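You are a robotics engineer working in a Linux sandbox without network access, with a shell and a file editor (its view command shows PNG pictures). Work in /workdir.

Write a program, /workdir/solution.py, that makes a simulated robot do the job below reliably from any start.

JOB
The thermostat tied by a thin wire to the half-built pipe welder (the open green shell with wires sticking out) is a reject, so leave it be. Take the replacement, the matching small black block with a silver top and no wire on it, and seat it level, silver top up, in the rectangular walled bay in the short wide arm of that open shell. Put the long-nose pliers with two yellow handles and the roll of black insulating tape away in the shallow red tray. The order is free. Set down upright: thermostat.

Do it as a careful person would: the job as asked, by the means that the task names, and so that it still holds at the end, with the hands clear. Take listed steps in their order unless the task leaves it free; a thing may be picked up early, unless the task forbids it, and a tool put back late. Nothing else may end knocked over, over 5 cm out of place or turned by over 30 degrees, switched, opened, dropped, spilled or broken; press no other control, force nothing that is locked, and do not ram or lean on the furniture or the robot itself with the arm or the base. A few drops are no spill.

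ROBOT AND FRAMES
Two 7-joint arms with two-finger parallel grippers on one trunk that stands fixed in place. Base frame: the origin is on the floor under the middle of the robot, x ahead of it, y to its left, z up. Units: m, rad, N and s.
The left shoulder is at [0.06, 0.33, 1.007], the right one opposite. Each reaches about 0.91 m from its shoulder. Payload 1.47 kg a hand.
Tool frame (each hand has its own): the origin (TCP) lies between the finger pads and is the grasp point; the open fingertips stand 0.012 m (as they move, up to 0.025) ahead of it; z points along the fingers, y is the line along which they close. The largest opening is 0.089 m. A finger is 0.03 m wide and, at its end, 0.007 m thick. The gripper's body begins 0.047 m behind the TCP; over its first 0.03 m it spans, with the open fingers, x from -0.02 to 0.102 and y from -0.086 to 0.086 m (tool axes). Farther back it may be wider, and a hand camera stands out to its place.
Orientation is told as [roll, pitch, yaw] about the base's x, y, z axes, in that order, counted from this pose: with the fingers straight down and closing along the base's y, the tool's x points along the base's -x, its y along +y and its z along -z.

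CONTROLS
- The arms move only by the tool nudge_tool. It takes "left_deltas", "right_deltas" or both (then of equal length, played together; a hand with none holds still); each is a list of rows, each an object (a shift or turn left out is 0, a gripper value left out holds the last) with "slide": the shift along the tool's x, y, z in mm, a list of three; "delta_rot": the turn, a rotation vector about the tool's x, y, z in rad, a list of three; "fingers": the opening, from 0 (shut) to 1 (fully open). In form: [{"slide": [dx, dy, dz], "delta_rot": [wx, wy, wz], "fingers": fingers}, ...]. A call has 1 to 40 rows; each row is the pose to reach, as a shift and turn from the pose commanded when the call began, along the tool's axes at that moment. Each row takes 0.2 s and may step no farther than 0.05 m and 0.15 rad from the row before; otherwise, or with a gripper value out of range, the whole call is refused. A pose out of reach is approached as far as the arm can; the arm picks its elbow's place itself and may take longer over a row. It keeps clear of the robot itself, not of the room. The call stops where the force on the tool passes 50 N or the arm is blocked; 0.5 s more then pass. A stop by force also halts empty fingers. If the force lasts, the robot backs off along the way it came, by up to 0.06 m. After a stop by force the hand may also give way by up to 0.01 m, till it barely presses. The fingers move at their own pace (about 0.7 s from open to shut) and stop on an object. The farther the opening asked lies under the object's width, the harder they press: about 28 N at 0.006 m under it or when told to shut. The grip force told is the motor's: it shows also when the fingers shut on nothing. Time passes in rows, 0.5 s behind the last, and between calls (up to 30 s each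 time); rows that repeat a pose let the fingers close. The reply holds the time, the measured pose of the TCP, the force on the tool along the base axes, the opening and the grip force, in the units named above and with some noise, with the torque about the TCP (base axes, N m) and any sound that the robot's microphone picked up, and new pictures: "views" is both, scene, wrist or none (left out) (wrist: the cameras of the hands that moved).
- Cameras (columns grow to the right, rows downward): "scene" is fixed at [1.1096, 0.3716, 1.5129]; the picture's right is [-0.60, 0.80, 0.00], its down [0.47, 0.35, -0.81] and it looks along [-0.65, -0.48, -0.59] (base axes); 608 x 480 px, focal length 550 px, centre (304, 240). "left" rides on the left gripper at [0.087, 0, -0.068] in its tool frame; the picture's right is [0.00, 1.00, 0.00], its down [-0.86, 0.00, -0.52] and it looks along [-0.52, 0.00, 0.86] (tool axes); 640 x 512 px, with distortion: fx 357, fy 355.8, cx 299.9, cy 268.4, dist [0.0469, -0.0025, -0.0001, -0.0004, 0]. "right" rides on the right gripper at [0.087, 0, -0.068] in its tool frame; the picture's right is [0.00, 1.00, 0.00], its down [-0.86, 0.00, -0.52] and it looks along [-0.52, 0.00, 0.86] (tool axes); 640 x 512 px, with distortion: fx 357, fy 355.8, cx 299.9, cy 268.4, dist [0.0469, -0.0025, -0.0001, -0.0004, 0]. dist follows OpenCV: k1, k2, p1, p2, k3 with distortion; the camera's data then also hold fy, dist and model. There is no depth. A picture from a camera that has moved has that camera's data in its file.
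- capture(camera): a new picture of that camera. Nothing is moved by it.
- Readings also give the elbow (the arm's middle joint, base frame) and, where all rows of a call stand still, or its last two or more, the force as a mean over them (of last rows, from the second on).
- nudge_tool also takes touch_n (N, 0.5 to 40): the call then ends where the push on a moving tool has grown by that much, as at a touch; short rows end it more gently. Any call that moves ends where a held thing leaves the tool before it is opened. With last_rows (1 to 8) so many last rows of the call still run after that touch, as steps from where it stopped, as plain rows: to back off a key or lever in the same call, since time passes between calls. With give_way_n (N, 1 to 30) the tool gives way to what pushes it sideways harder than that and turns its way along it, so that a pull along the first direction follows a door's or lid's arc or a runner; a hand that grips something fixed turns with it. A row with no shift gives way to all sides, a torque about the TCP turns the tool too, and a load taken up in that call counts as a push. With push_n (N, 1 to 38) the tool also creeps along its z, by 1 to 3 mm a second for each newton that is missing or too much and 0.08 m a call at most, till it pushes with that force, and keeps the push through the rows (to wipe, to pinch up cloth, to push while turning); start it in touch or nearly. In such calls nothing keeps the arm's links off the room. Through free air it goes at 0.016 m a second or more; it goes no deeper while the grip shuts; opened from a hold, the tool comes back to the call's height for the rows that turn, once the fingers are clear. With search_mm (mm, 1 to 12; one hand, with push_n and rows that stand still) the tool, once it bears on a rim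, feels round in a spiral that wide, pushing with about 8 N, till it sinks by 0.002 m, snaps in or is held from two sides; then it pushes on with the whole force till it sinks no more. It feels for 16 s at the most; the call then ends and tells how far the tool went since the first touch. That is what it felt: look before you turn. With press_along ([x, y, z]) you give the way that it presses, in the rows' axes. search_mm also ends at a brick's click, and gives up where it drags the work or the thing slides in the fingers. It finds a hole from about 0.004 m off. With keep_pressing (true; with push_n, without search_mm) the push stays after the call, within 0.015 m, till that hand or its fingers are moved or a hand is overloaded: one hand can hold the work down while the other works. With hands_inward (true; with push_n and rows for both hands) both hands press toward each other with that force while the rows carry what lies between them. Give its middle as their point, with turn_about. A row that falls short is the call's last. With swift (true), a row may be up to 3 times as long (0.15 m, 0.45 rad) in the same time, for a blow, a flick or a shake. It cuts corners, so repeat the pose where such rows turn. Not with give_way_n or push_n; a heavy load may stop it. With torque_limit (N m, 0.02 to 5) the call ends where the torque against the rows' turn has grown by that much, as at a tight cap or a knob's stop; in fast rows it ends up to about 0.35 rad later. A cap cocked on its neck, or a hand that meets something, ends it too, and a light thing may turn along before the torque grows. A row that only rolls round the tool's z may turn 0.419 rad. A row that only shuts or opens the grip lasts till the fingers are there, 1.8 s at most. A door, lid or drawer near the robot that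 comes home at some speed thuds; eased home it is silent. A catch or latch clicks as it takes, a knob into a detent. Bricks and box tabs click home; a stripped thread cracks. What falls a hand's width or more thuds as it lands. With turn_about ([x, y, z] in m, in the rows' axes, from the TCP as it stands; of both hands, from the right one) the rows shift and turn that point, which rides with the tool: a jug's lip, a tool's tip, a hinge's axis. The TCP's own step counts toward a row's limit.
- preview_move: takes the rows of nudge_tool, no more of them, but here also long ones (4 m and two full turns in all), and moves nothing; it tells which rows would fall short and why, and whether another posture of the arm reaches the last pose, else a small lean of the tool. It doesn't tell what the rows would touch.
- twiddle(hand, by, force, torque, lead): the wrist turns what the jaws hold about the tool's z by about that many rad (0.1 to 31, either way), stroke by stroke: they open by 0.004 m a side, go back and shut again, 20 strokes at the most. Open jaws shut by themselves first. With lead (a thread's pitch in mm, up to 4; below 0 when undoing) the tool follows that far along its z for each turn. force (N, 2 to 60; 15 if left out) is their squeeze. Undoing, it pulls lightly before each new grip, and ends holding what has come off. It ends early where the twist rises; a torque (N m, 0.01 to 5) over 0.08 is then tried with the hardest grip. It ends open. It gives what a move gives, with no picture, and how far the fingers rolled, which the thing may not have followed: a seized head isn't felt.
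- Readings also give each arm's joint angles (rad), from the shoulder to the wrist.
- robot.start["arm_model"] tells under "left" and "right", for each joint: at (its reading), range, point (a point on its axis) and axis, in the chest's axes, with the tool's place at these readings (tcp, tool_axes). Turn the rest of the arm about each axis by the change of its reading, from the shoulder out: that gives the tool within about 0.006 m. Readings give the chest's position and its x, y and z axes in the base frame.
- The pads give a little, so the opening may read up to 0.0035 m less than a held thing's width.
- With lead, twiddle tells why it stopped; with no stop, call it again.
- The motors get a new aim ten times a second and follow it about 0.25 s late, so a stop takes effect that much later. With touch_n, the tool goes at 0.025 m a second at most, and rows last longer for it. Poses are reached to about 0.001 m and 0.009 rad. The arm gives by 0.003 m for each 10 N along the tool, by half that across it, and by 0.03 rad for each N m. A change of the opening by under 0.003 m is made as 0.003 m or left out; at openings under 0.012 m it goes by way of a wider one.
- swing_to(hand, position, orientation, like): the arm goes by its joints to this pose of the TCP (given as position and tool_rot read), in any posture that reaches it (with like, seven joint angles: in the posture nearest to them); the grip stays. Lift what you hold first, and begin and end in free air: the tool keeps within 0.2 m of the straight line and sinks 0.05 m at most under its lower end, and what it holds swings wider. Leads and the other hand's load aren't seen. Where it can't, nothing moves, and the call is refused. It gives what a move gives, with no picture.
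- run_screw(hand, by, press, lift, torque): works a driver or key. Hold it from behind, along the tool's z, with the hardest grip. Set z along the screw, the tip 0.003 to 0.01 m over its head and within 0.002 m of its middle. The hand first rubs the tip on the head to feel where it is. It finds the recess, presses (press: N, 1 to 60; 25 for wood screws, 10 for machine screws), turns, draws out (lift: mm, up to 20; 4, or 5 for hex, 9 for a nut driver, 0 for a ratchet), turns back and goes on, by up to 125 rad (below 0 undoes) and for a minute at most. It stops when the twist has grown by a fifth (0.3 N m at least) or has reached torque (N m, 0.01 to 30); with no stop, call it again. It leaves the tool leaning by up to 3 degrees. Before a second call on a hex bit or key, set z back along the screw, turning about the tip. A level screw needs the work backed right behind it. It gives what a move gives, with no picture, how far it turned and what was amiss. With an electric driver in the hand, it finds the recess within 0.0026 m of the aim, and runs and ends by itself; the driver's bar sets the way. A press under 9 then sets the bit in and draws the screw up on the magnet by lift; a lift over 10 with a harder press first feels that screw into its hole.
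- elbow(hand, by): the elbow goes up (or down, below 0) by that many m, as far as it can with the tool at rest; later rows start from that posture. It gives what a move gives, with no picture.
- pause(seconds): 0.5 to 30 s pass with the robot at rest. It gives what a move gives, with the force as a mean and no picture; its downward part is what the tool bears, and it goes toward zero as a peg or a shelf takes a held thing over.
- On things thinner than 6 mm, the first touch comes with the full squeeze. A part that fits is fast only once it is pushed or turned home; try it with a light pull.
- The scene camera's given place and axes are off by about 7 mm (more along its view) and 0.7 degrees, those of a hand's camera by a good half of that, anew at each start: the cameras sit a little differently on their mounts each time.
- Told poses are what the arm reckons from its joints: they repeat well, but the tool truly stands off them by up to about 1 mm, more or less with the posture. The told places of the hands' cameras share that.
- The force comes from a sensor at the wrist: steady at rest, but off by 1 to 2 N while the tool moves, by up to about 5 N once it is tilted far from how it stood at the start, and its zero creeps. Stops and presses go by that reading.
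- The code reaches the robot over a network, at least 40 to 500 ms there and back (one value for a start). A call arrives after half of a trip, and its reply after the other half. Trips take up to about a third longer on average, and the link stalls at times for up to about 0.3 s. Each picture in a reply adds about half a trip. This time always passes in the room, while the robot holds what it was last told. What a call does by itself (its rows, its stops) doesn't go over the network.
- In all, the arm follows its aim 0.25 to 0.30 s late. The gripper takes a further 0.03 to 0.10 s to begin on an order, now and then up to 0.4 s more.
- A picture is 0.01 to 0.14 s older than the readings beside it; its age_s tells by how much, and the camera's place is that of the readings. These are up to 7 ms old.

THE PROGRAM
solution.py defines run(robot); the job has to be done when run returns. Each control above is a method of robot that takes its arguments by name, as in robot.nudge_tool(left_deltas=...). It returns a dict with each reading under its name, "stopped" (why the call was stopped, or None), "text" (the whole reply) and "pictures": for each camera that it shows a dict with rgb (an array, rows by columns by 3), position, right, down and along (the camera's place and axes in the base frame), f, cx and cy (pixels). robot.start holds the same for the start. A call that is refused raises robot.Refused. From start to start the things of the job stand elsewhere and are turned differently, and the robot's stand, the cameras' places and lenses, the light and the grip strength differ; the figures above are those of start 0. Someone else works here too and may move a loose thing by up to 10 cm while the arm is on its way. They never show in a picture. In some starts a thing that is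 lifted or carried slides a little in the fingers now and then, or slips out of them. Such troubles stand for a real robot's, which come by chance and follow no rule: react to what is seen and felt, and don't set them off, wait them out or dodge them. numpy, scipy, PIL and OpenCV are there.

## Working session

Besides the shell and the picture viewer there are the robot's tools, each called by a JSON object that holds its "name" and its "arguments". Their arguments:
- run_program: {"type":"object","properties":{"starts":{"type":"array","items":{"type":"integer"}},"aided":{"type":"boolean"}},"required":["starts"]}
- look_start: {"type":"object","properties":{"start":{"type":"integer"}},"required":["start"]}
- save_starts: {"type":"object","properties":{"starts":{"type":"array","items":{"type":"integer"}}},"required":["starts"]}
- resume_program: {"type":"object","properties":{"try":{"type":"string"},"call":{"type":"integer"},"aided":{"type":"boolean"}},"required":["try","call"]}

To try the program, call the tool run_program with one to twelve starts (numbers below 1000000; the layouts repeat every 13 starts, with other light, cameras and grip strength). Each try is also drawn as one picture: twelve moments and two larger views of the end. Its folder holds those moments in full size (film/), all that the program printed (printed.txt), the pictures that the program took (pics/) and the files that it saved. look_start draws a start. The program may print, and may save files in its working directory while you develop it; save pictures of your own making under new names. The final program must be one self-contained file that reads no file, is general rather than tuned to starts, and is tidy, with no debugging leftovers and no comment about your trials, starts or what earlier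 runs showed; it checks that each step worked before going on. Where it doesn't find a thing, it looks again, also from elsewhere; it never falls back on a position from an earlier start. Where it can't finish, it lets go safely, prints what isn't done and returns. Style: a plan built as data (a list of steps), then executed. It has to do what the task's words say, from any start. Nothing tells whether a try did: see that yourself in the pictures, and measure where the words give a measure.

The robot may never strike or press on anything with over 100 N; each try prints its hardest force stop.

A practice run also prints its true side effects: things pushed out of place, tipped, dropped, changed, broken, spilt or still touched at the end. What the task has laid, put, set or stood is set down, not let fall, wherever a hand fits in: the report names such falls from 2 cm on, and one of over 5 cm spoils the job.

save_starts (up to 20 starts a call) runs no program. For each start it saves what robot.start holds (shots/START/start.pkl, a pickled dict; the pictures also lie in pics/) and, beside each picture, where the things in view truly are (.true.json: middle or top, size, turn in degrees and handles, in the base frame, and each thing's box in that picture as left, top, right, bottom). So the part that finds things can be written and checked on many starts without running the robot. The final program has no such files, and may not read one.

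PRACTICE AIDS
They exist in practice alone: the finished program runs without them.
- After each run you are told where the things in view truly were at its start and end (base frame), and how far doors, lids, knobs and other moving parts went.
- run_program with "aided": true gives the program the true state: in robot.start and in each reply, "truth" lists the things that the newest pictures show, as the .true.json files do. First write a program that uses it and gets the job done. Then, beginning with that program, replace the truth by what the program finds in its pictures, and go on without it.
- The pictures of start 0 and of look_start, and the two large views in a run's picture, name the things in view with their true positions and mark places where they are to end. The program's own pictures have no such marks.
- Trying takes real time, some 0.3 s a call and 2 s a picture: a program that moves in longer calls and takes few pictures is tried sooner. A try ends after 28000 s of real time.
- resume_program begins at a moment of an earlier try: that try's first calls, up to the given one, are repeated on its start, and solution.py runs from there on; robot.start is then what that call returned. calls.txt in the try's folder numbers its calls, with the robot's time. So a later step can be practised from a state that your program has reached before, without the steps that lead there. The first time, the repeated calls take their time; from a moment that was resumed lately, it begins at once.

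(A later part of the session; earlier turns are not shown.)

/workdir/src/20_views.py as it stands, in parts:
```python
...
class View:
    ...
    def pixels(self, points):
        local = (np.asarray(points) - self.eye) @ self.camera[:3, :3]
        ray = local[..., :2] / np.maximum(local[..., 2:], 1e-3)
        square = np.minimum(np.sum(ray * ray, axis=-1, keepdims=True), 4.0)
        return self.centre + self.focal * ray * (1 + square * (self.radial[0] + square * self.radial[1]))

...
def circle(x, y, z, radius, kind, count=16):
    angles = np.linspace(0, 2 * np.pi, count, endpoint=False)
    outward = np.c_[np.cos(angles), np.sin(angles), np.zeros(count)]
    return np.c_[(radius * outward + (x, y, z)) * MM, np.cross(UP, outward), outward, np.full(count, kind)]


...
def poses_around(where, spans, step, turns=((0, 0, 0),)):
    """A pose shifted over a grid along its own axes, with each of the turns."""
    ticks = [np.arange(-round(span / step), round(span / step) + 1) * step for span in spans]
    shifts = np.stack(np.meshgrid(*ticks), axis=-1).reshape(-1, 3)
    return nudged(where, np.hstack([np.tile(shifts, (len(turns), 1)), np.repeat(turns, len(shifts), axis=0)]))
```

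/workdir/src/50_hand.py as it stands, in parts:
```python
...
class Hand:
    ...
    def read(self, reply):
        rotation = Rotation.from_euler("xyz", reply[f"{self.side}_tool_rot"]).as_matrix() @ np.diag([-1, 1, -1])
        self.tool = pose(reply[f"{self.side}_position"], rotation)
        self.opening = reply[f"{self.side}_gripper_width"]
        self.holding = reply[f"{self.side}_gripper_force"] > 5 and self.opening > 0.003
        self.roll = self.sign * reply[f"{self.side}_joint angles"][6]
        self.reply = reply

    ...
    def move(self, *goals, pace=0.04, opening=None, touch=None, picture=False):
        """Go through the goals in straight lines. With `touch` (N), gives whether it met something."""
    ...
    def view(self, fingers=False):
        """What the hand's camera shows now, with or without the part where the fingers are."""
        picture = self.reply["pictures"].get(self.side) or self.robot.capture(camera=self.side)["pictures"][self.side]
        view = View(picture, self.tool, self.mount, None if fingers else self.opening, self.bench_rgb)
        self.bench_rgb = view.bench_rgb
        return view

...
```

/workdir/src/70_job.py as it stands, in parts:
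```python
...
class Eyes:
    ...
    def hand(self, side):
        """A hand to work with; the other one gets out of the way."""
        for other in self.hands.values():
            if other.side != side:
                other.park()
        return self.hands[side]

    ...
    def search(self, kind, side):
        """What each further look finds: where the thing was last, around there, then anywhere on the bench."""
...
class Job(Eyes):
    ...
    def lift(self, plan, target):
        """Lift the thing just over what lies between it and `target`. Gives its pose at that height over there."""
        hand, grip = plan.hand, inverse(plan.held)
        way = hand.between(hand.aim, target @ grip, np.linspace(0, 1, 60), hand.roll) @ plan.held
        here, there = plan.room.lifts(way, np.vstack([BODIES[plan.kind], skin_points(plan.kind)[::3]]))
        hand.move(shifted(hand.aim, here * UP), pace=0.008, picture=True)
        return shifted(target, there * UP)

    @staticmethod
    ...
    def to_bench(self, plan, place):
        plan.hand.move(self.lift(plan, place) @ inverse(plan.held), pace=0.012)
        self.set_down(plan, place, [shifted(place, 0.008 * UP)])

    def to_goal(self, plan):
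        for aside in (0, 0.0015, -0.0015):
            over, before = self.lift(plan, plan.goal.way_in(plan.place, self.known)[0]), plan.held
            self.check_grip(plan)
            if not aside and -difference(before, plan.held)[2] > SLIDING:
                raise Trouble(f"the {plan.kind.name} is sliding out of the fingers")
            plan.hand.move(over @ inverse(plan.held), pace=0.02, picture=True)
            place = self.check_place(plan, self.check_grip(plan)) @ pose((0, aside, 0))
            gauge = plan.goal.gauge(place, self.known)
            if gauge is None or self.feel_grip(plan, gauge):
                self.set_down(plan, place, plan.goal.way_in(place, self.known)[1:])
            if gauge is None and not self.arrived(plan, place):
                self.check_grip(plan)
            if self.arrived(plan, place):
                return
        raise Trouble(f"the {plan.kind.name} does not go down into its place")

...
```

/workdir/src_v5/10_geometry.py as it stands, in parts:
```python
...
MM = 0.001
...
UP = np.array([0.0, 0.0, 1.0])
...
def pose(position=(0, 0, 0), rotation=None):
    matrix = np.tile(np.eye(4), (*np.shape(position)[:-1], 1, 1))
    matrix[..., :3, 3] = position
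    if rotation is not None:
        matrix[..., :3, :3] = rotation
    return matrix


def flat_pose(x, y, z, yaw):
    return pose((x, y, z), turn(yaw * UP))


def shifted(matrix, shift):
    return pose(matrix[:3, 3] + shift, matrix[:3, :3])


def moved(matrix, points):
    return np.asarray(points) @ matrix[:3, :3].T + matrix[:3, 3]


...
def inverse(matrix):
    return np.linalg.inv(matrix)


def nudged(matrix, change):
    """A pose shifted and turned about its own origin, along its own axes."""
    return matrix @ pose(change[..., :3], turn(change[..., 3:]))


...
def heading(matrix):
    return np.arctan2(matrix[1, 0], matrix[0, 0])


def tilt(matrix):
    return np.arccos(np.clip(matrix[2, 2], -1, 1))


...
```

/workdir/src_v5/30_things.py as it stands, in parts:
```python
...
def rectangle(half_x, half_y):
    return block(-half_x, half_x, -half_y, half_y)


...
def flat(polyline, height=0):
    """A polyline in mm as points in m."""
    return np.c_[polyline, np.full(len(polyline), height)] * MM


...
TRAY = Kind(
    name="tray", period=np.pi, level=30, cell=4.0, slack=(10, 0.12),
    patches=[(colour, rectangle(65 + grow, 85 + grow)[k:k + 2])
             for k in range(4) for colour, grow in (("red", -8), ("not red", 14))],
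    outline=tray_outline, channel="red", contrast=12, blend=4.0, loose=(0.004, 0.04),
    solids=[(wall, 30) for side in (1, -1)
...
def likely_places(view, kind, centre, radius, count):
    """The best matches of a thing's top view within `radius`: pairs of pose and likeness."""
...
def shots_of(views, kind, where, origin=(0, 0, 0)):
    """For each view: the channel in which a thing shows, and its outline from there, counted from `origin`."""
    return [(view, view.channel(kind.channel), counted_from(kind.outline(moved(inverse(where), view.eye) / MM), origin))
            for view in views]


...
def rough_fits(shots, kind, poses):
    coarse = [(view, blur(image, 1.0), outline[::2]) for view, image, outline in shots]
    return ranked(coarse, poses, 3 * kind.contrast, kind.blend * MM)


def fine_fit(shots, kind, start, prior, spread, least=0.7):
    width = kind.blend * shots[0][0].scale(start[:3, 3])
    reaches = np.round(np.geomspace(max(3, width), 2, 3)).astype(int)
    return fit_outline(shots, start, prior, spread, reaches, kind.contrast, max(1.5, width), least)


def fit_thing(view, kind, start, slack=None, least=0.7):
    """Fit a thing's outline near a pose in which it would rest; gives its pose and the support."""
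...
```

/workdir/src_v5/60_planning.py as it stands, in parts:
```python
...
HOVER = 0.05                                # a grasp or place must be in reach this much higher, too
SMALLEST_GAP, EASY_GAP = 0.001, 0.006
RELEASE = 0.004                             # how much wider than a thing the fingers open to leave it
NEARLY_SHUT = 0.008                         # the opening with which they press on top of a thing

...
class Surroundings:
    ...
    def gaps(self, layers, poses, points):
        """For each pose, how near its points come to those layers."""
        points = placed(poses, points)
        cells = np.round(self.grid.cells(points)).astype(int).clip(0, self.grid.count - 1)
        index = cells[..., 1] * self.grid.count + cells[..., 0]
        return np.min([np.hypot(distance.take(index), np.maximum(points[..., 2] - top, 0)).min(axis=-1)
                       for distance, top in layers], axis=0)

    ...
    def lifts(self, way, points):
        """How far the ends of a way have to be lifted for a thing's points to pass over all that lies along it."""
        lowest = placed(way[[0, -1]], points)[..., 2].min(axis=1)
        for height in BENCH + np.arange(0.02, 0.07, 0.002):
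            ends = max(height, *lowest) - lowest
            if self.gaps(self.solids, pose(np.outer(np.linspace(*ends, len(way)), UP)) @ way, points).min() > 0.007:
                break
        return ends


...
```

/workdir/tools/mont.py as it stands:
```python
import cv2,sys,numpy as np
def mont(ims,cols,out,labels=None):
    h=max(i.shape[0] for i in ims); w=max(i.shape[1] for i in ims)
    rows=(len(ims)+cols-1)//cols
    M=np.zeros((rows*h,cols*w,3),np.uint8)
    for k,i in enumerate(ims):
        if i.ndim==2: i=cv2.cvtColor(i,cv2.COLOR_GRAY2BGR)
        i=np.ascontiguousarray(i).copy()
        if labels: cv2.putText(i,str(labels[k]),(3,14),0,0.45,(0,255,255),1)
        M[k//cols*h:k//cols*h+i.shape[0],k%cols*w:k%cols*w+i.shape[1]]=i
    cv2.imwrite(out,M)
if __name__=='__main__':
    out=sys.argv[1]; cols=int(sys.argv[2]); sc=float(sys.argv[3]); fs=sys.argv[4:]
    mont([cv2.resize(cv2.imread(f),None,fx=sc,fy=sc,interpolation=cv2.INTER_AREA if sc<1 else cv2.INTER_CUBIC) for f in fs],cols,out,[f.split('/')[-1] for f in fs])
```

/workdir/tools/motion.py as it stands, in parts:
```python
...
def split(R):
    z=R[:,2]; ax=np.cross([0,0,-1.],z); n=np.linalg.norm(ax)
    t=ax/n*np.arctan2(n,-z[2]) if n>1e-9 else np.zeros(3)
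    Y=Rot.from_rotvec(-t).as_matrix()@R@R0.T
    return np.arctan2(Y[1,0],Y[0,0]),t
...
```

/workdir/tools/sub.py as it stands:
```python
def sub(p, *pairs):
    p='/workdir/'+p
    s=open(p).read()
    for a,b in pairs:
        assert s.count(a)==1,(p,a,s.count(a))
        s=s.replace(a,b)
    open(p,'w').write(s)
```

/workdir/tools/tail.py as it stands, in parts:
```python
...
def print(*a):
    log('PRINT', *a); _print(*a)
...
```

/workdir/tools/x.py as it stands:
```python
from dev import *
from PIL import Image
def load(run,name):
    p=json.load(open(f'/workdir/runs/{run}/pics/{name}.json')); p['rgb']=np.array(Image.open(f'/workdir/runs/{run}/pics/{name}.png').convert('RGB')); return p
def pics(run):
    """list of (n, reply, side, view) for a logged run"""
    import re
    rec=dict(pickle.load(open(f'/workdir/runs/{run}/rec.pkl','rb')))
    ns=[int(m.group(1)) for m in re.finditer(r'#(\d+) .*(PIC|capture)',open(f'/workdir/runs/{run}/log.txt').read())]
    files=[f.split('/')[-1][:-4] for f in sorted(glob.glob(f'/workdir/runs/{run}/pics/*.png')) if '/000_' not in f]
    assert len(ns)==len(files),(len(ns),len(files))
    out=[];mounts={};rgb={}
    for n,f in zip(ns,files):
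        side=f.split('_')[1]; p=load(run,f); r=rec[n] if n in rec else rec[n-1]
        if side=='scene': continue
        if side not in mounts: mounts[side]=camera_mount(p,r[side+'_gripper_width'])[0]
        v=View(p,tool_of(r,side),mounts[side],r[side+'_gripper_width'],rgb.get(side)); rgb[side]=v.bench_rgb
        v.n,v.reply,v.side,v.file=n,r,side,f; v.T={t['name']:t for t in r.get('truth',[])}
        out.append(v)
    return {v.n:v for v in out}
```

View /workdir/view/a.png

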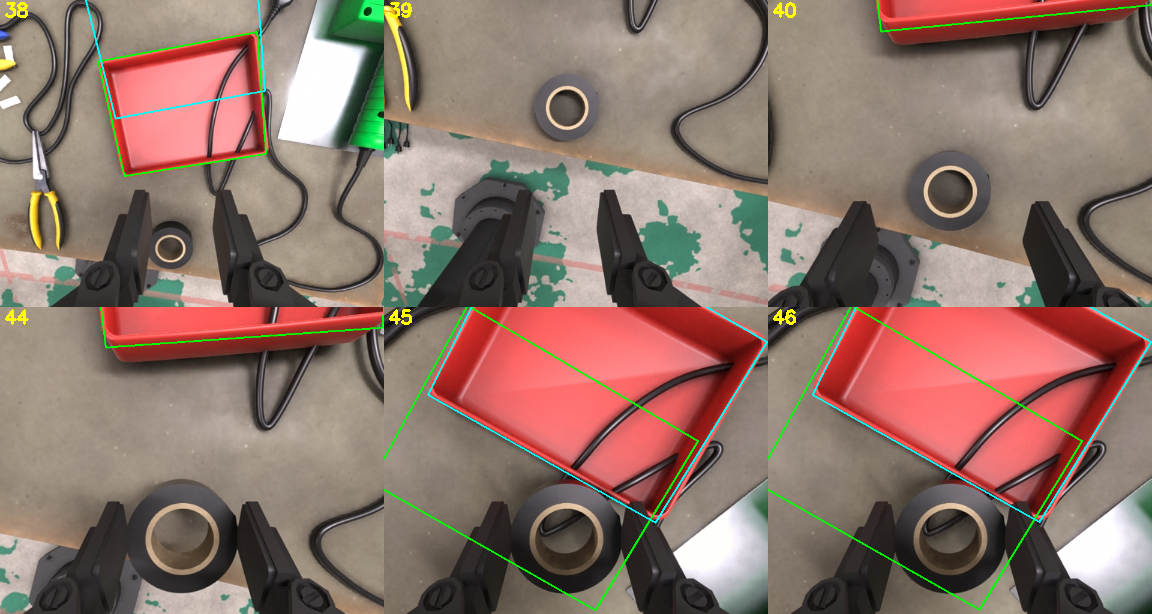

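```bash
cd /workdir; cat src/30_things.py
```

```text
# ---------------------------------------------------------------- the things (sizes in mm)

def box_outline(eye, half_x, half_y, low, top, corner, spacing):
    """The silhouette of a box from `eye`: the lower edge of the sides that face it."""
    edges = []
    for outward, depth, span in (((1, 0), half_x, half_y), ((0, 1), half_y, half_x)):
        for normal in (np.array(outward), -np.array(outward)):
            along = normal[::-1] * (span - corner)
            height = low if normal @ eye[:2] > depth else top
            edges.append(line((*(normal * depth - along), height), (*(normal * depth + along), height),
                              (*normal, 0), FALL, spacing))
    return np.vstack(edges)


def block(from_x, to_x, from_y, to_y):
    return [(from_x, from_y), (to_x, from_y), (to_x, to_y), (from_x, to_y), (from_x, from_y)]


def rectangle(half_x, half_y):
    return block(-half_x, half_x, -half_y, half_y)


def arc(radius, start=0.0, end=2 * np.pi):
    return [radius * bearing(angle)[:2] for angle in np.linspace(start, end, 25)]


def mirrored(points):
    return [(x, -y) for x, y in points]


def flat(polyline, height=0):
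    """A polyline in mm as points in m."""
    return np.c_[polyline, np.full(len(polyline), height)] * MM


def spaced(polyline, count):
    """Evenly spaced points along a polyline."""
    way = np.r_[0, np.cumsum(np.linalg.norm(np.diff(polyline, axis=0), axis=1))]
    stops = (np.arange(count) + 0.5) / count * way[-1]
    return np.array([np.interp(stops, way, column) for column in np.transpose(polyline)]).T


def thermostat_outline(eye):
    return np.vstack([box_outline(eye, 14.4, 11.3, 14.5, 17, 1.0, 1.2), circle(0, 0, 30, 2.4, STEP, 12)])


HELD_THERMOSTAT = np.vstack([
    line((14.3, -10, 16.8), (14.3, 10, 16.8), (1, 0, 0), RIDGE, 0.8), line((13, -9, 0), (13, 9, 0), (1, 0, 0), STEP),
    *[line((13, side * 10.8, 2), (13, side * 10.8, 11), (0, side, 0), STEP) for side in (1, -1)],
    circle(0, 0, 30.7, 2.8, STEP, 20)])


def shell_outline(_):
    """Rims, ribs and bosses of the open shell; the origin lies under the middle of the bay."""
    along_x = [line((start, y, 21.8), (end, y, 21.8), (0, 1, 0), RIDGE)
               for start, end, y in ((-38, 3, 20.05), (-38, 7, -20.05))]
    along_y = [line((x, start, z), (x, end, z), (1, 0, 0), RIDGE) for x, start, end, z in (
        (-42.1, -10, 10, 21.8), (54.7, -17, -5, 21.8), (12.2, -30, -60, 21.5), (44, -30, -60, 21.5),
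        (13.7, -8, 12, 10.4), (-13.7, -8, 12, 10.4))]
    bosses = [circle(x, y, 21.3, 2.3, RIDGE, 10) for x, y in ((-36.2, 14.4), (-37.1, -14.5), (49.6, 0.1))]
    return np.vstack(along_x + along_y + bosses)


HEATER = block(3, 60, 23, 125)              # the shell's wrapped heating plate, black and silver like a thermostat
HANDLE = [(-28, 9.3), (-40, 12.5), (-50, 14.2), (-60, 15.3), (-70, 15.7), (-80, 15.6), (-90, 15), (-102, 13.5)]
PLIERS_SIDE = [(-108, 13), (-100, 18), (-90, 21.5), (-70, 23.5), (-50, 20.5), (-30, 14), (-22, 14), (-20, 9.5),
               (-3, 8.7), (20, 6), (60, 1.5)]
PLIERS_EDGE = PLIERS_SIDE + mirrored(PLIERS_SIDE)[::-1]


def pliers_outline(_, squeeze=0.0):
    """The yellow of the handles, each turned inward by `squeeze`; the origin lies under the pivot."""
    outer = [(-40, 16.6, 9.5), (-60, 18.7, 9.5), (-72, 19, 9.5), (-82, 18.5, 9.5), (-92, 17, 9), (-106, 13.5, 7)]
    inner = [(-29, 5.6, 7), (-40, 9, 7), (-50, 11.2, 7), (-62, 12.4, 7), (-72, 12.4, 7), (-82, 11.5, 7)]
    edges = np.vstack([line(a, b, (0, outward, 0), FALL, 3.5)[:-1]
                       for path, outward in ((outer, 1), (inner, -1)) for a, b in zip(path, path[1:])]
                      + [line((-21.3, 5, 9), (-21.3, 11, 9), (1, 0, 0), FALL, 1.0),
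                         line((-28, 13, 6), (-35, 16.2, 6), (0, 1, 0), FALL, 2.0)])
    edges[:, :9] = (edges[:, :9].reshape(-1, 3) @ turn(squeeze * UP).T).reshape(-1, 9)
    return np.vstack([edges, edges * ([1, -1, 1] * 3 + [1])])


def tape_outline(_):
    return circle(0, 0, 19, 19, RIDGE, 48)


def tray_outline(eye):
    return box_outline(eye, 65.8, 85.9, 1, 29, 8, 4.0)


@dataclass(eq=False)
class Kind:
    """How a thing looks, and what room it takes."""
    name: str
    period: float           # turn after which it looks the same; 0 for a round thing
    patches: list           # (colour, polyline) that make up its top view
    level: float            # height of that top view
    cell: float             # and its grain
    slack: tuple            # how far a match of the top view may be off: mm, rad
    outline: object         # eye -> edges for the fine fit
    channel: str            # in which channel those edges show
    contrast: float         # how strongly at least
    blend: float            # and over what width
    loose: tuple            # how far it may stand off the bench: m, rad
    solids: list            # (polygon, height)
    held: object = None     # its edges as they show between the fingers


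THERMOSTAT = Kind(
    name="thermostat", period=np.pi, level=17, cell=2.0, slack=(5, 1.5),
    patches=[("steel", rectangle(11, 8)), ("not steel", rectangle(20, 17)[:3]), ("not steel", rectangle(20, 17)[2:])],
    outline=thermostat_outline, channel="steel", contrast=8, blend=1.5, loose=(0.0005, 0.005),
    solids=[(rectangle(16.5, 11.3), 17), (arc(5), 30)], held=HELD_THERMOSTAT)
SHELL = Kind(
    name="shell", period=2 * np.pi, level=20, cell=4.0, slack=(16, 0.15),
    patches=[("green", [(-5, -14), (-36, -14), (-36, 26), (-5, 26)]), ("green", [(20, -30), (22, -135)]),
             ("green", [(38, -30), (36, -135)]), ("not green", [(-38, -33), (0, -33), (2, -130)]),
             ("not green", [(68, 20), (68, -33), (56, -130)]), ("not green", [(-54, -18), (-54, 25)]),
             ("not green", [(15, 42), (50, 42)])],
    outline=shell_outline, channel="green", contrast=4, blend=1.8, loose=(0.0005, 0.003),
    solids=[(block(-43, 11, -21, -19.3), 22), (block(-43, 5, 19.3, 38), 22), (block(-43, -41, -21, 21), 22),
            (block(11, 45, -150, -19.3), 26), (block(36, 57, -20, 20), 26), (HEATER, 42)])
PLIERS = Kind(
    name="pair of pliers", period=2 * np.pi, level=8, cell=2.5, slack=(10, 0.06),
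    patches=[("yellow", HANDLE), ("yellow", mirrored(HANDLE)), ("not yellow", [(-45, 0), (-105, 0)]),
             ("not yellow", [(-15, 8), (10, 8), (10, -8), (-15, -8)]), ("steel", [(0, 0), (35, 0)])],
    outline=pliers_outline, channel="yellow", contrast=15, blend=3.0, loose=(0.0005, 0.008),
    solids=[(PLIERS_EDGE, 11)], held=pliers_outline(None, 0.122) + 0.002 * np.eye(10)[0])
TAPE = Kind(
    name="tape", period=0.0, level=19, cell=1.5, slack=(4, 0.0),
    patches=[(colour, arc(radius, k * np.pi / 2, (k + 1) * np.pi / 2))
             for k in range(4) for colour, radius in (("card", 19), ("black", 26))],
    outline=tape_outline, channel="grey", contrast=15, blend=3.0, loose=(0.001, 0.05),
    solids=[(arc(31), 19)], held=tape_outline(None))
TRAY = Kind(
    name="tray", period=np.pi, level=30, cell=4.0, slack=(10, 0.12),
    patches=[(colour, rectangle(65 + grow, 85 + grow)[k:k + 2])
             for k in range(4) for colour, grow in (("red", -8), ("not red", 14))],
    outline=tray_outline, channel="red", contrast=12, blend=4.0, loose=(0.004, 0.04),
    solids=[(wall, 30) for side in (1, -1)
            for wall in (block(62 * side, 65 * side, -85, 85), block(-65, 65, 82 * side, 85 * side))])


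# ---------------------------------------------------------------- finding things in a picture

class Grid:
    """A square raster over the bench."""

    def __init__(self, centre, half, cell):
        self.cell, self.count = cell, 2 * int(np.ceil(half / cell)) + 1
        self.corner = np.asarray(centre[:2]) - cell * (self.count // 2)

    def blank(self):
        return np.zeros((self.count, self.count), np.float32)

    def points(self, height):
        x, y = np.meshgrid(*(self.corner[:, None] + self.cell * np.arange(self.count)))
        return np.stack([x, y, np.full(x.shape, height)], axis=-1)

    def cells(self, points):
        return (points[..., :2] - self.corner) / self.cell

    def drawn(self, corners):
        """A polygon as a mask."""
        return cv2.fillPoly(self.blank(), [np.round(16 * self.cells(corners)).astype(np.int32)], 1, shift=4)


@dataclass(eq=False)
class Sighting:
    pose: np.ndarray
    likeness: float         # how well the colours match, 0 to 1
    support: float          # share of the outline that lies on edges

    @property
    def quality(self):
        return self.likeness * self.support


def likely_places(view, kind, centre, radius, count):
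    """The best matches of a thing's top view within `radius`: pairs of pose and likeness."""
    patches = [(colour, spaced(polyline, 10) / kind.cell) for colour, polyline in kind.patches]
    rim = int(max(np.linalg.norm(spots, axis=1).max() for _, spots in patches)) + 1
    grid = Grid(centre, radius + rim * kind.cell * MM, kind.cell * MM)
    points = grid.points(BENCH + kind.level * MM)
    pixels, size = view.pixels(points), grid.count - 2 * rim
    clear = sample(view.clear, pixels)
    unseen = {colour: 0.7 if "not" in colour else 0.3 for colour, _ in patches}
    maps = {colour: blur(clear * sample(view.colour(colour), pixels) + (1 - clear) * guess, 0.5)
            for colour, guess in unseen.items()}
    yaws = np.linspace(0, kind.period, max(1, round(kind.period * rim / 2.5)), endpoint=False)
    scores = np.ones((len(yaws), size, size), np.float32)
    for score, yaw in zip(scores, yaws):
        for colour, spots in patches:
            offsets = np.round(spots @ turn(yaw * UP)[:2, :2].T).astype(int) + rim
            score *= sum(maps[colour][y:y + size, x:x + size] for x, y in offsets) / len(offsets)
    points = points[rim:-rim, rim:-rim]
    best = scores.max(axis=0) ** (1 / len(patches)) * (np.linalg.norm(points[..., :2] - centre[:2], axis=-1) <= radius)
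    places = []
    while len(places) < count and best.max() > max([0.45] + [likeness - 0.2 for _, likeness in places]):
        row, column = np.unravel_index(best.argmax(), best.shape)
        yaw = yaws[scores[:, row, column].argmax()]
        places.append((flat_pose(*points[row, column, :2], BENCH, yaw), best[row, column]))
        cv2.circle(best, (int(column), int(row)), round(0.025 / grid.cell), 0, -1)
    return places


def shots_of(views, kind, where, origin=(0, 0, 0)):
    """For each view: the channel in which a thing shows, and its outline from there, counted from `origin`."""
    return [(view, view.channel(kind.channel), counted_from(kind.outline(moved(inverse(where), view.eye) / MM), origin))
            for view in views]


def counted_from(outline, origin):
    return outline - np.r_[origin, np.zeros(7)]


def rough_fits(shots, kind, poses):
    coarse = [(view, blur(image, 1.0), outline[::2]) for view, image, outline in shots]
    return ranked(coarse, poses, 3 * kind.contrast, kind.blend * MM)


def fine_fit(shots, kind, start, prior, spread, least=0.7):
    width = kind.blend * shots[0][0].scale(start[:3, 3])
    reaches = np.round(np.geomspace(max(3, width), 2, 3)).astype(int)
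    return fit_outline(shots, start, prior, spread, reaches, kind.contrast, max(1.5, width), least)


def fit_thing(view, kind, start, slack=None, least=0.7):
    """Fit a thing's outline near a pose in which it would rest; gives its pose and the support."""
    shots = shots_of([view], kind, start)
    (shift, swing), step = slack or kind.slack, min(kind.blend, 2.5) * 0.8 * MM
    count = int(np.ceil(swing * np.linalg.norm(shots[0][2][:, :2], axis=1).max() / step)) if kind.period else 0
    turns = np.outer(np.arange(-count, count + 1) * swing / max(count, 1), UP)
    start = rough_fits(shots, kind, poses_around(start, (shift * MM, shift * MM, 0), step, turns))[0]
    height, lean = kind.loose
    spread = (0.01, 0.01, height, lean, lean, 0.2 if kind.period else 1e-4)
    return fine_fit(shots_of([view], kind, start), kind, start, start, spread, least)


def fit_aslant(views, kind, level):
    """Fit a thing that may rest on something, at any slant; `level` is its pose as the first view suggests it."""
    middle = kind.outline(UP)[:, :3].mean(axis=0)
    centre, shots = level @ pose(middle), shots_of(views, kind, level, middle)
    ray = views[0].eye - centre[:3, 3]
    heights = np.array([shifted(centre, height * ray / ray[2]) for height in np.arange(-0.02, 0.04, 0.002)])
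    spread = np.array([0.003, 0.003, 0.003, 0.25, 0.25, 0.2 if kind.period else 1e-4])
    fits = []
    for slant in product(np.linspace(-0.6, 0.6, 9), np.linspace(-0.6, 0.6, 9), [0]):
        if np.linalg.norm(slant) < 0.63:
            start = rough_fits(shots, kind, heights @ pose(rotation=turn(slant)))[0]
            fits.append(fine_fit(shots_of(views, kind, start @ pose(-middle), middle), kind, start, start, spread))
    where, support = max(fits, key=lambda fit: fit[1] - 0.1 * tilt(fit[0]))
    return where @ pose(-middle), support


def fit_held(view, kind, expected, pads):
    """Fit a thing in the fingers, which may have slid down and turned about `pads` (in its own frame)."""
    shots, prior = [(view, view.channel(kind.channel), counted_from(kind.held, pads))], expected @ pose(pads)
    turns = np.outer(np.arange(-0.6, 0.61, 0.05), (0, 1, 0))
    slid = rough_fits(shots, kind, poses_around(prior @ pose(-0.01 * UP), (0, 0, 0.012), MM, turns))[0]
    fits = [fine_fit(shots, kind, start, prior, (0.0003, 0.0007, 0.005, 0.005, pitch, 0.05))
            for start, pitch in ((prior, 0.03), (slid, 0.15))]
    where, support = fits[1] if fits[1][1] > fits[0][1] + 0.1 else fits[0]
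    return where @ pose(-pads), support


def sightings(view, kind, centre, radius, count, settled):
    """Everything like that thing within `radius` of `centre`, the best first."""
    found = []
    for start, likeness in likely_places(view, kind, np.asarray(centre), radius, count):
        where, support = fit_thing(view, kind, settled(start))
        found.append(Sighting(where, likeness, support))
    return sorted(found, key=lambda sighting: -sighting.quality)


def wire_strength(view, where):
    """How brightly the best thin line shows that leads away from a thermostat."""
    grey = np.log(view.channel("grey") + 8)
    ridges = blur(cv2.morphologyEx(grey, cv2.MORPH_TOPHAT, np.ones((5, 5), np.uint8)), 0.6)
    rays = np.array([bearing(angle) for angle in np.linspace(0, 2 * np.pi, 360, endpoint=False)])
    points = np.arange(0.022, 0.04, 0.0005)[:, None, None] * rays + 0.016 * UP
    best = np.full(len(rays), np.inf)
    for ring in sample(ridges, view.pixels(moved(where, points))):
        best = np.minimum(np.max([np.roll(best, step) for step in (-1, 0, 1)], axis=0), ring)
    return best.max()
```

```bash
cd /workdir; cat > tools/tr1.py <<'EOF'
import glob,re,numpy as np
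for d in sorted(glob.glob('/workdir/runs/0[12]*')+glob.glob('/workdir/runs/03*')):
    try: L=open(d+'/log.txt').read().split('\n')
    except: continue
    for l in L:
        if l.startswith('LOCATED tray') and 'TRUE' in l:
            v=[float(x) for x in re.search(r'\[(.*?)\]',l).group(1).split()]
            m=re.search(r'TRUE \[(.*?)\] yaw (\S+) tilt (\S+) \[(.*?)\]',l)
            top=float(m.group(4).split(',')[1])*1e3
            s=int(d.split('start')[1])
            print(f'L{s%13:02d}',d.split('/')[-1],'z',v[2],'tilt',v[3],'true z',round(float(m.group(1).split(',')[2])*1e3-15),'tilt',m.group(3),'top',top)
            break
EOF
python tools/tr1.py | sort | awk '{c[$1]++; if(c[$1]<=5) print}'
```

```text
L00 010_start13 z 807.1 tilt 4.6 true z 807 tilt 5 top 843.0
L00 012_start13 z 806.4 tilt 4.5 true z 807 tilt 5 top 843.0
L00 022_start0 z 805.4 tilt 4.6 true z 807 tilt 5 top 843.0
L01 010_start14 z 803.0 tilt 2.0 true z 803 tilt 2 top 836.0
L01 012_start27 z 800.8 tilt 2.2 true z 803 tilt 2 top 836.0
L01 015_start27 z 800.8 tilt 2.1 true z 803 tilt 2 top 836.0
L01 021_start27 z 801.0 tilt 2.2 true z 803 tilt 2 top 836.0
L01 022_start1 z 801.3 tilt 2.2 true z 803 tilt 2 top 836.0
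L02 012_start28 z 800.7 tilt 0.7 true z 801 tilt 1 top 833.0
L02 015_start28 z 801.0 tilt 0.7 true z 801 tilt 1 top 833.0
L02 021_start28 z 800.2 tilt 0.7 true z 801 tilt 1 top 833.0
L02 026_start106 z 802.5 tilt 1.3 true z 802 tilt 1 top 833.0
L03 010_start16 z 801.3 tilt 1.3 true z 802 tilt 1 top 833.0
L03 022_start3 z 800.4 tilt 1.5 true z 802 tilt 1 top 833.0
L03 023_start3 z 800.9 tilt 1.4 true z 802 tilt 1 top 833.0
L04 012_start30 z 801.5 tilt 1.2 true z 802 tilt 1 top 833.0
L04 015_start30 z 801.4 tilt 1.3 true z 802 tilt 1 top 833.0
L04 021_start30 z 801.5 tilt 1.4 true z 802 tilt 1 top 833.0
L04 022_start4 z 801.9 tilt 1.2 true z 802 tilt 1 top 833.0
L04 023_start4 z 802.0 tilt 1.1 true z 802 tilt 1 top 833.0
L05 022_start5 z 801.1 tilt 1.2 true z 802 tilt 1 top 833.0
L06 026_start110 z 804.2 tilt 2.2 true z 804 tilt 2 top 838.0
L07 010_start20 z 802.7 tilt 1.3 true z 802 tilt 1 top 833.0
L07 012_start20 z 801.6 tilt 1.4 true z 802 tilt 1 top 833.0
L07 015_start33 z 802.0 tilt 1.1 true z 802 tilt 1 top 833.0
L07 026_start111 z 803.2 tilt 1.2 true z 802 tilt 1 top 833.0
L08 022_start8 z 802.6 tilt 3.5 true z 804 tilt 4 top 838.0
L09 022_start9 z 805.4 tilt 3.0 true z 805 tilt 3 top 840.0
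L09 023_start9 z 805.4 tilt 3.0 true z 805 tilt 3 top 840.0
L09 030_start1309 z 805.5 tilt 2.9 true z 805 tilt 3 top 840.0
L09 030_start1322 z 804.2 tilt 2.8 true z 805 tilt 3 top 840.0
L09 030_start1335 z 803.6 tilt 2.9 true z 805 tilt 3 top 840.0
L10 022_start10 z 803.4 tilt 2.5 true z 804 tilt 3 top 838.0
L10 026_start114 z 804.1 tilt 2.7 true z 804 tilt 3 top 838.0
L11 010_start24 z 802.2 tilt 1.0 true z 802 tilt 1 top 833.0
L11 012_start24 z 801.5 tilt 1.1 true z 802 tilt 1 top 833.0
L11 015_start24 z 801.5 tilt 1.0 true z 802 tilt 1 top 833.0
L11 021_start24 z 801.6 tilt 1.1 true z 802 tilt 1 top 833.0
L11 026_start115 z 800.5 tilt 1.5 true z 802 tilt 1 top 833.0
L12 010_start25 z 806.2 tilt 4.9 true z 806 tilt 4 top 842.0
L12 015_start38 z 806.0 tilt 4.8 true z 806 tilt 4 top 842.0
L12 021_start38 z 805.7 tilt 4.9 true z 806 tilt 4 top 842.0
L12 021_start90 z 806.7 tilt 4.8 true z 806 tilt 4 top 842.0
L12 026_start116 z 806.2 tilt 4.7 true z 806 tilt 4 top 842.0
```

```bash
cd /workdir; grep -n "mount" runs/034_start311/log.txt | head; cd tools; cat dev.py | head -30; cat > p2.py <<'EOF'
from x import *
np.set_printoptions(precision=1,suppress=True)
V=pics('034_start311'); v=V[38]
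def _v(M): return np.r_[M[:3, 3] * 1000, np.degrees([tilt(M), heading(M)]), np.degrees(M[:2,2])]
T=flat_pose(.835,-.197,.8,np.radians(20))
w,s=fit_thing(v,TRAY,T); print(_v(w),s)
ims=[]
for z in (0,.004,.008):
  for sl in product((-.07,0,.07),(-.07,0,.07),[0]):
    st=nudged(T,np.r_[0,0,z,sl])
    w,s=fine_fit(shots_of([v],TRAY,st),TRAY,st,T,(0.01,0.01,0.004,0.04,0.04,0.2)); print(z,sl,_v(w),round(s,2))
im=cv2.resize(v.rgb[:,:,::-1].astype(np.uint8)[30:330,140:480],None,fx=3,fy=3,interpolation=cv2.INTER_CUBIC)
w,s=fit_thing(v,TRAY,T)
for p in v.pixels(moved(w,shots_of([v],TRAY,w)[0][2][:,:3])): cv2.circle(im,tuple(np.round(((p-(140,30)+.5)*3-.5)).astype(int).tolist()),2,(0,255,0),-1)
cv2.imwrite('/workdir/view/a.png',im)
EOF
python p2.py
```

```text
3:    mount 0.88 [-0.9 -0.1  2.5  0.9 -3.   0.6]
11:    mount 0.88 [ -3.9  -3.8   3.6   0.2   1.  -10.1]
import sys,glob,pickle,json,numpy as np,cv2
sys.path.insert(0,'/workdir/tools')
from mont import mont
np.set_printoptions(precision=2,suppress=True,linewidth=170)
for f in sorted(glob.glob('/workdir/src/*.py')): exec(compile(open(f).read(),f,'exec'))
def data(s,run='006'):
    T,D=pickle.load(open(f'/workdir/runs/{run}_start{s}/data.pkl','rb')); return T,dict(D)
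def shot(s): return pickle.load(open(f'/workdir/shots/{s}/start.pkl','rb'))
def draw(view,outline,where,sc=3,pad=25,gamma=1.0,size=None,color=(255,0,255)):
    px=view.pixels(moved(where,outline[:,:3])); lo=px.min(0)-pad; hi=px.max(0)+pad
    if size: c=(lo+hi)/2; lo=c-np.array(size)/2/sc; hi=c+np.array(size)/2/sc
    M=np.array([[sc,0,-lo[0]*sc],[0,sc,-lo[1]*sc]],float)
    im=cv2.warpAffine((255*(view.rgb[:,:,::-1]/255)**gamma).astype(np.uint8),M,tuple(np.round((hi-lo)*sc).astype(int).tolist()),flags=cv2.INTER_CUBIC)
    for u in (px-lo)*sc: cv2.circle(im,(int(u[0]*8),int(u[1]*8)),8,color,-1,cv2.LINE_AA,3)
    return im
def vec(M): return np.r_[M[:3,3]*1000,Rotation.from_matrix(M[:3,:3]).as_rotvec()*1000]
def truth(r,name):
    for t in r['truth']:
        if t['name']==name: return t
def orth(view,where,z,lo,hi,res=0.2):
    a=np.arange(lo[0],hi[0],res); b=np.arange(lo[1],hi[1],res); A,B=np.meshgrid(a,b)
    return sample(view.rgb,view.pixels(moved(where,np.stack([A,B,np.full(A.shape,z)],-1)*MM)))[::-1,:,::-1]
def ticks(im,lo,hi,res=0.2,step=10,dots=True):
    im=np.ascontiguousarray(im.clip(0,255).astype(np.uint8)); H=im.shape[0]
    for a in range(int(np.ceil(lo[0]/step))*step,int(hi[0]),step):
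        c=int(round((a-lo[0])/res)); cv2.putText(im,str(a),(c-8,12),0,0.35,(0,255,255),1)
        for b in range(int(np.ceil(lo[1]/step))*step,int(hi[1]),step):
            r=H-1-int(round((b-lo[1])/res)); cv2.putText(im,str(b),(0,r+4),0,0.35,(0,255,255),1)
            if dots: cv2.circle(im,(c,r),1,(255,0,255),-1)
    return im
[ 834.9 -196.5  803.4    0.6   19.4    0.2   -0.5] 0.7575491851557908
0 (-0.07, -0.07, 0) [ 834.6 -197.5  799.9    1.8   19.8   -1.7    0.4] 0.87
0 (-0.07, 0, 0) [ 834.9 -196.2  804.4    1.2   19.6    0.3    1.1] 0.89
0 (-0.07, 0.07, 0) [ 834.9 -196.2  804.4    1.3   19.6    0.4    1.2] 0.9
0 (0, -0.07, 0) [ 835.  -197.3  801.2    1.9   19.3   -0.6   -1.8] 0.76
0 (0, 0, 0) [ 834.9 -196.5  803.4    0.6   19.4    0.2   -0.5] 0.76
0 (0, 0.07, 0) [ 834.4 -196.4  804.5    6.9   20.8    6.8    0.6] 0.83
0 (0.07, -0.07, 0) [ 835.1 -197.3  801.5    2.    19.3   -0.7   -1.9] 0.76
0 (0.07, 0, 0) [ 835.1 -197.2  801.6    2.1   19.3   -0.8   -1.9] 0.75
0 (0.07, 0.07, 0) [ 835.1 -197.   799.6    5.1   20.3    3.8   -3.4] 0.79
0.004 (-0.07, -0.07, 0) [ 834.6 -196.8  805.3    3.4   19.7    2.8    1.9] 0.89
0.004 (-0.07, 0, 0) [ 834.3 -197.2  806.1    4.9   19.8    4.3    2.2] 0.98
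0.004 (-0.07, 0.07, 0) [ 834.3 -197.2  806.1    4.9   19.8    4.4    2.2] 0.98
0.004 (0, -0.07, 0) [ 834.9 -196.4  804.6    1.5   19.7    0.8    1.3] 0.87
0.004 (0, 0, 0) [ 834.3 -197.2  806.1    4.9   19.8    4.3    2.2] 0.98
0.004 (0, 0.07, 0) [ 834.3 -197.2  806.1    4.9   19.8    4.4    2.2] 0.98
0.004 (0.07, -0.07, 0) [ 834.4 -196.3  803.8    1.9   19.1    1.7   -0.7] 0.83
0.004 (0.07, 0, 0) [ 834.3 -197.2  806.1    4.9   19.8    4.4    2.2] 0.98
0.004 (0.07, 0.07, 0) [ 834.3 -197.2  806.1    4.9   19.8    4.3    2.2] 0.98
0.008 (-0.07, -0.07, 0) [ 834.3 -197.2  806.1    4.9   19.8    4.4    2.2] 0.98
0.008 (-0.07, 0, 0) [ 834.3 -197.2  806.1    4.9   19.8    4.3    2.2] 0.98
0.008 (-0.07, 0.07, 0) [ 834.3 -197.2  806.1    4.9   19.8    4.3    2.2] 0.98
0.008 (0, -0.07, 0) [ 834.3 -197.2  806.1    4.9   19.8    4.3    2.2] 0.98
0.008 (0, 0, 0) [ 834.3 -197.2  806.1    4.9   19.8    4.4    2.2] 0.98
0.008 (0, 0.07, 0) [ 834.3 -197.2  806.1    4.9   19.8    4.4    2.2] 0.98
0.008 (0.07, -0.07, 0) [ 834.3 -197.2  806.1    4.9   19.8    4.3    2.2] 0.98
0.008 (0.07, 0, 0) [ 834.3 -197.2  806.1    4.9   19.8    4.4    2.2] 0.98
0.008 (0.07, 0.07, 0) [ 834.3 -197.2  806.1    4.9   19.8    4.4    2.2] 0.98
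```

View /workdir/view/a.png

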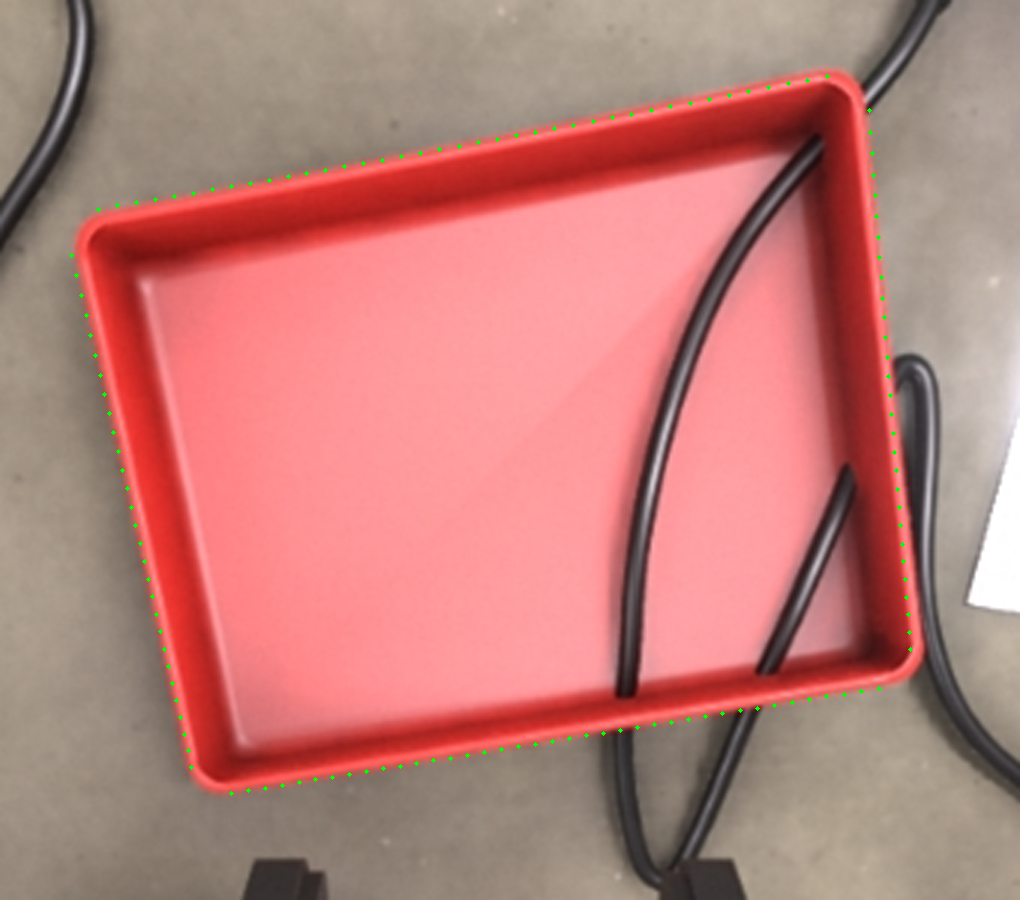

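```bash
cd /workdir; cp -r src src_v6; cat tools/sub.py; python - <<'EOF'
import sys; sys.path.insert(0,'tools')
from sub import sub
sub('src/30_things.py',("""    spread = (0.01, 0.01, height, lean, lean, 0.2 if kind.period else 1e-4)
    return fine_fit(shots_of([view], kind, start), kind, start, start, spread, least)
""","""    spread, ray = (0.01, 0.01, height, lean, lean, 0.2 if kind.period else 1e-4), view.eye - start[:3, 3]
    propped = [shifted(start, rise * ray / ray[2]) for rise in np.arange(0, 2.5 * height, 0.004)]
    return max((fine_fit(shots_of([view], kind, where), kind, where, start, spread, least) for where in propped),
               key=lambda fit: fit[1])
"""))
EOF
cd tools; cat > p3.py <<'EOF'
from x import *
import re,sys
from multiprocessing import Pool
np.set_printoptions(precision=1,suppress=True)
def old(view, kind, start, slack=None, least=0.7):
    shots = shots_of([view], kind, start)
    (shift, swing), step = slack or kind.slack, min(kind.blend, 2.5) * 0.8 * MM
    count = int(np.ceil(swing * np.linalg.norm(shots[0][2][:, :2], axis=1).max() / step)) if kind.period else 0
    turns = np.outer(np.arange(-count, count + 1) * swing / max(count, 1), UP)
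    start = rough_fits(shots, kind, poses_around(start, (shift * MM, shift * MM, 0), step, turns))[0]
    height, lean = kind.loose
    spread = (0.01, 0.01, height, lean, lean, 0.2 if kind.period else 1e-4)
    return fine_fit(shots_of([view], kind, start), kind, start, start, spread, least)
def top(w): return moved(w,flat(rectangle(65,85),30))[:,2].max()*1e3
def one(d):
    run=d.split('/')[-1]
    try: L=open(d+'/log.txt').read().split('\n'); V=pics(run)
    except Exception as e: return []
    out=[];n=0
    for l in L:
        if l.startswith('  #'): n=int(l.split()[0][1:])
        if l.startswith('LOCATED tray') and n in V:
            v=[float(x) for x in re.search(r'\[(.*?)\]',l).group(1).split()]
            m=re.search(r'TRUE \[(.*?)\] yaw (\S+) tilt (\S+) \[(.*?)\]',l)
            t=float(m.group(4).split(',')[1])*1e3 if m else np.nan
            pl=likely_places(V[n],TRAY,np.array(v[:2])*MM,0.03,1)
            if not pl: continue
            a,b=old(V[n],TRAY,pl[0][0]),fit_thing(V[n],TRAY,pl[0][0])
            out.append((run,n,t,top(a[0]),a[1],top(b[0]),b[1]))
            if len(out)>=3: break
    return out
if __name__=='__main__':
    ds=[d for d in sorted(glob.glob('/workdir/runs/0*')) if '021'<=d.split('/')[-1][:3]<='034']
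    with Pool(4) as p: R=[r for rs in p.map(one,ds) for r in rs]
    pickle.dump(R,open('/tmp/p3.pkl','wb'))
    A=np.array([r[2:] for r in R]); ok=np.isfinite(A[:,0])
    print(len(R),ok.sum())
    for k,name in ((1,'old'),(3,'new')):
        e=A[ok,k]-A[ok,0]; print(name,'top error pct',np.percentile(e,[0,2,10,50,90,100]),'support',np.round(np.percentile(A[:,k+1],[0,2,10,50])*100))
    for r in R:
        if abs(r[3]-r[5])>2 or r[6]<0.88 or r[5]-r[2]<-2.5: print(r[0],r[1],np.round(r[2:],2).tolist())
EOF
nproc; time python p3.py
```

```text
def sub(p, *pairs):
    p='/workdir/'+p
    s=open(p).read()
    for a,b in pairs:
        assert s.count(a)==1,(p,a,s.count(a))
        s=s.replace(a,b)
    open(p,'w').write(s)
2
186 144
old top error pct [-3.3 -2.8 -1.2 -0.3  0.9  2.5] support [84. 89. 95. 98.]
new top error pct [-3.3 -2.8 -1.2 -0.3  0.9  2.5] support [88. 90. 95. 98.]
022_start4 52 [830.0, 831.43, 0.88, 831.45, 0.88]
030_start1374 3 [840.0, 837.1, 0.98, 837.1, 0.98]
030_start1374 30 [831.0, 828.24, 0.97, 828.24, 0.97]
032_start1374 3 [840.0, 836.75, 0.98, 836.75, 0.98]
032_start1478 3 [840.0, 837.07, 0.97, 837.07, 0.97]
034_start305 23 [nan, 830.21, 0.85, 837.26, 0.98]
034_start311 38 [nan, 835.48, 0.84, 842.34, 0.98]
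034_start311 53 [nan, 835.62, 0.92, 839.01, 0.97]
real	2m42.277s
user	3m40.029s
sys	1m20.791s
```

```bash
cd /workdir; python - <<'EOF'
import sys; sys.path.insert(0,'tools')
from sub import sub
sub('src/70_job.py',('''        """Lift the thing just over what lies between it and `target`. Gives its pose at that height over there."""''',
'''        """Lift the thing just over what lies between it and `target`. Gives its poses up here and over there."""'''),
("""        return shifted(target, there * UP)
""","""        return np.array([shifted(way[0], here * UP), shifted(target, there * UP)])
"""),
("""        plan.hand.move(self.lift(plan, place) @ inverse(plan.held), pace=0.012)""","""        plan.hand.move(self.lift(plan, place)[1] @ inverse(plan.held), pace=0.012)"""),
("""            over, before = self.lift(""","""            way, before = self.lift("""),
("""            plan.hand.move(over @ inverse(plan.held), pace=0.02, picture=True)""","""            plan.hand.move(*way @ inverse(plan.held), pace=0.02, picture=True)"""))
sub('src/60_planning.py',("""            if self.gaps(self.solids, pose(np.outer(np.linspace(*ends, len(way)), UP)) @ way, points).min() > 0.007:
""","""            if self.gaps(self.solids, pose(np.outer(np.linspace(*ends, len(way)), UP)) @ way, points).min() > HEADROOM:
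"""),("""SMALLEST_GAP, EASY_GAP = 0.001, 0.006
""","""SMALLEST_GAP, EASY_GAP = 0.001, 0.006
HEADROOM = 0.009                            # between a carried thing and what it passes over
"""))
EOF
grep -h "held pair\|held pliers" runs/02[2-7]*/log.txt runs/034*/log.txt | sed 's/.*moved \[\([^]]*\)\].*/\1/' | python -c "
import sys,numpy as np
A=np.array([[float(x) for x in l.split()] for l in sys.stdin]); np.set_printoptions(precision=1,suppress=True); print(len(A)); print(np.percentile(A,[0,5,25,50,75,95,100],axis=0))"
cat > tools/lay.py <<'EOF'
import glob,re,pickle,numpy as np
out={}
for d in sorted(glob.glob('/workdir/runs/0[23]*')):
    s=int(d.split('start')[1])%13
    if d.split('/')[-1][:3] not in ('022','026','027','034','025'): continue
    try: L=open(d+'/log.txt').read().split('\n')
    except: continue
    k={}
    for l in L:
        if l.startswith('LOCATED'):
            name=l[8:l.index('[')].strip().split()[-1]
            k.setdefault(name,[float(x) for x in re.search(r'\[(.*?)\]',l).group(1).split()])
    if len(k)==5: out.setdefault(s,k)
pickle.dump(out,open('/workdir/tools/lay.pkl','wb'))
for s in sorted(out): print(s,{n:np.round(np.array(v)[[0,1,4]]).tolist() for n,v in out[s].items() if n in('tray','pliers','tape')})
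EOF
python tools/lay.py
```

```text
58
[[ -0.4  -0.2  -2.7  -0.3 -27.5 -38.8]
 [ -0.3  -0.1  -2.4  -0.2 -17.3 -13.4]
 [ -0.1   0.   -1.6  -0.1   2.2  -5.2]
 [ -0.1  -0.   -0.8  -0.1  16.5   1.1]
 [  0.1   0.1  -0.3   0.   25.6   3.8]
 [  0.3   0.1   0.    0.3  40.2   7.8]
 [  0.7   0.4   0.9   0.3  57.5  10. ]]
0 {'tray': [739.0, -250.0, 105.0], 'tape': [558.0, -479.0, 0.0], 'pliers': [596.0, -96.0, 18.0]}
1 {'tray': [798.0, -190.0, -1.0], 'tape': [720.0, -316.0, 0.0], 'pliers': [667.0, -86.0, 2.0]}
2 {'tray': [718.0, -214.0, 160.0], 'tape': [570.0, -400.0, 0.0], 'pliers': [647.0, -90.0, -1.0]}
3 {'tray': [766.0, -173.0, 88.0], 'tape': [628.0, -292.0, -0.0], 'pliers': [667.0, -86.0, 2.0]}
4 {'tray': [818.0, -122.0, 88.0], 'tape': [677.0, -203.0, 0.0], 'pliers': [719.0, -35.0, 2.0]}
5 {'tray': [718.0, -172.0, 88.0], 'tape': [564.0, -237.0, -0.0], 'pliers': [618.0, -85.0, 2.0]}
6 {'tray': [762.0, -188.0, 2.0], 'tape': [541.0, -158.0, -0.0], 'pliers': [618.0, -85.0, 2.0]}
7 {'tray': [769.0, -223.0, 88.0], 'tape': [603.0, -254.0, -0.0], 'pliers': [706.0, -128.0, 176.0]}
8 {'tray': [779.0, -252.0, 101.0], 'tape': [620.0, -348.0, 0.0], 'pliers': [668.0, -135.0, 2.0]}
9 {'tray': [778.0, -220.0, 166.0], 'tape': [600.0, -280.0, 0.0], 'pliers': [668.0, -85.0, 2.0]}
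10 {'tray': [850.0, -180.0, 104.0], 'tape': [630.0, -216.0, -0.0], 'pliers': [771.0, -76.0, -6.0]}
11 {'tray': [818.0, -166.0, 90.0], 'tape': [912.0, -502.0, 0.0], 'pliers': [763.0, -84.0, 4.0]}
12 {'tray': [834.0, -197.0, 20.0], 'tape': [651.0, -209.0, 0.0], 'pliers': [721.0, -28.0, 10.0]}
```

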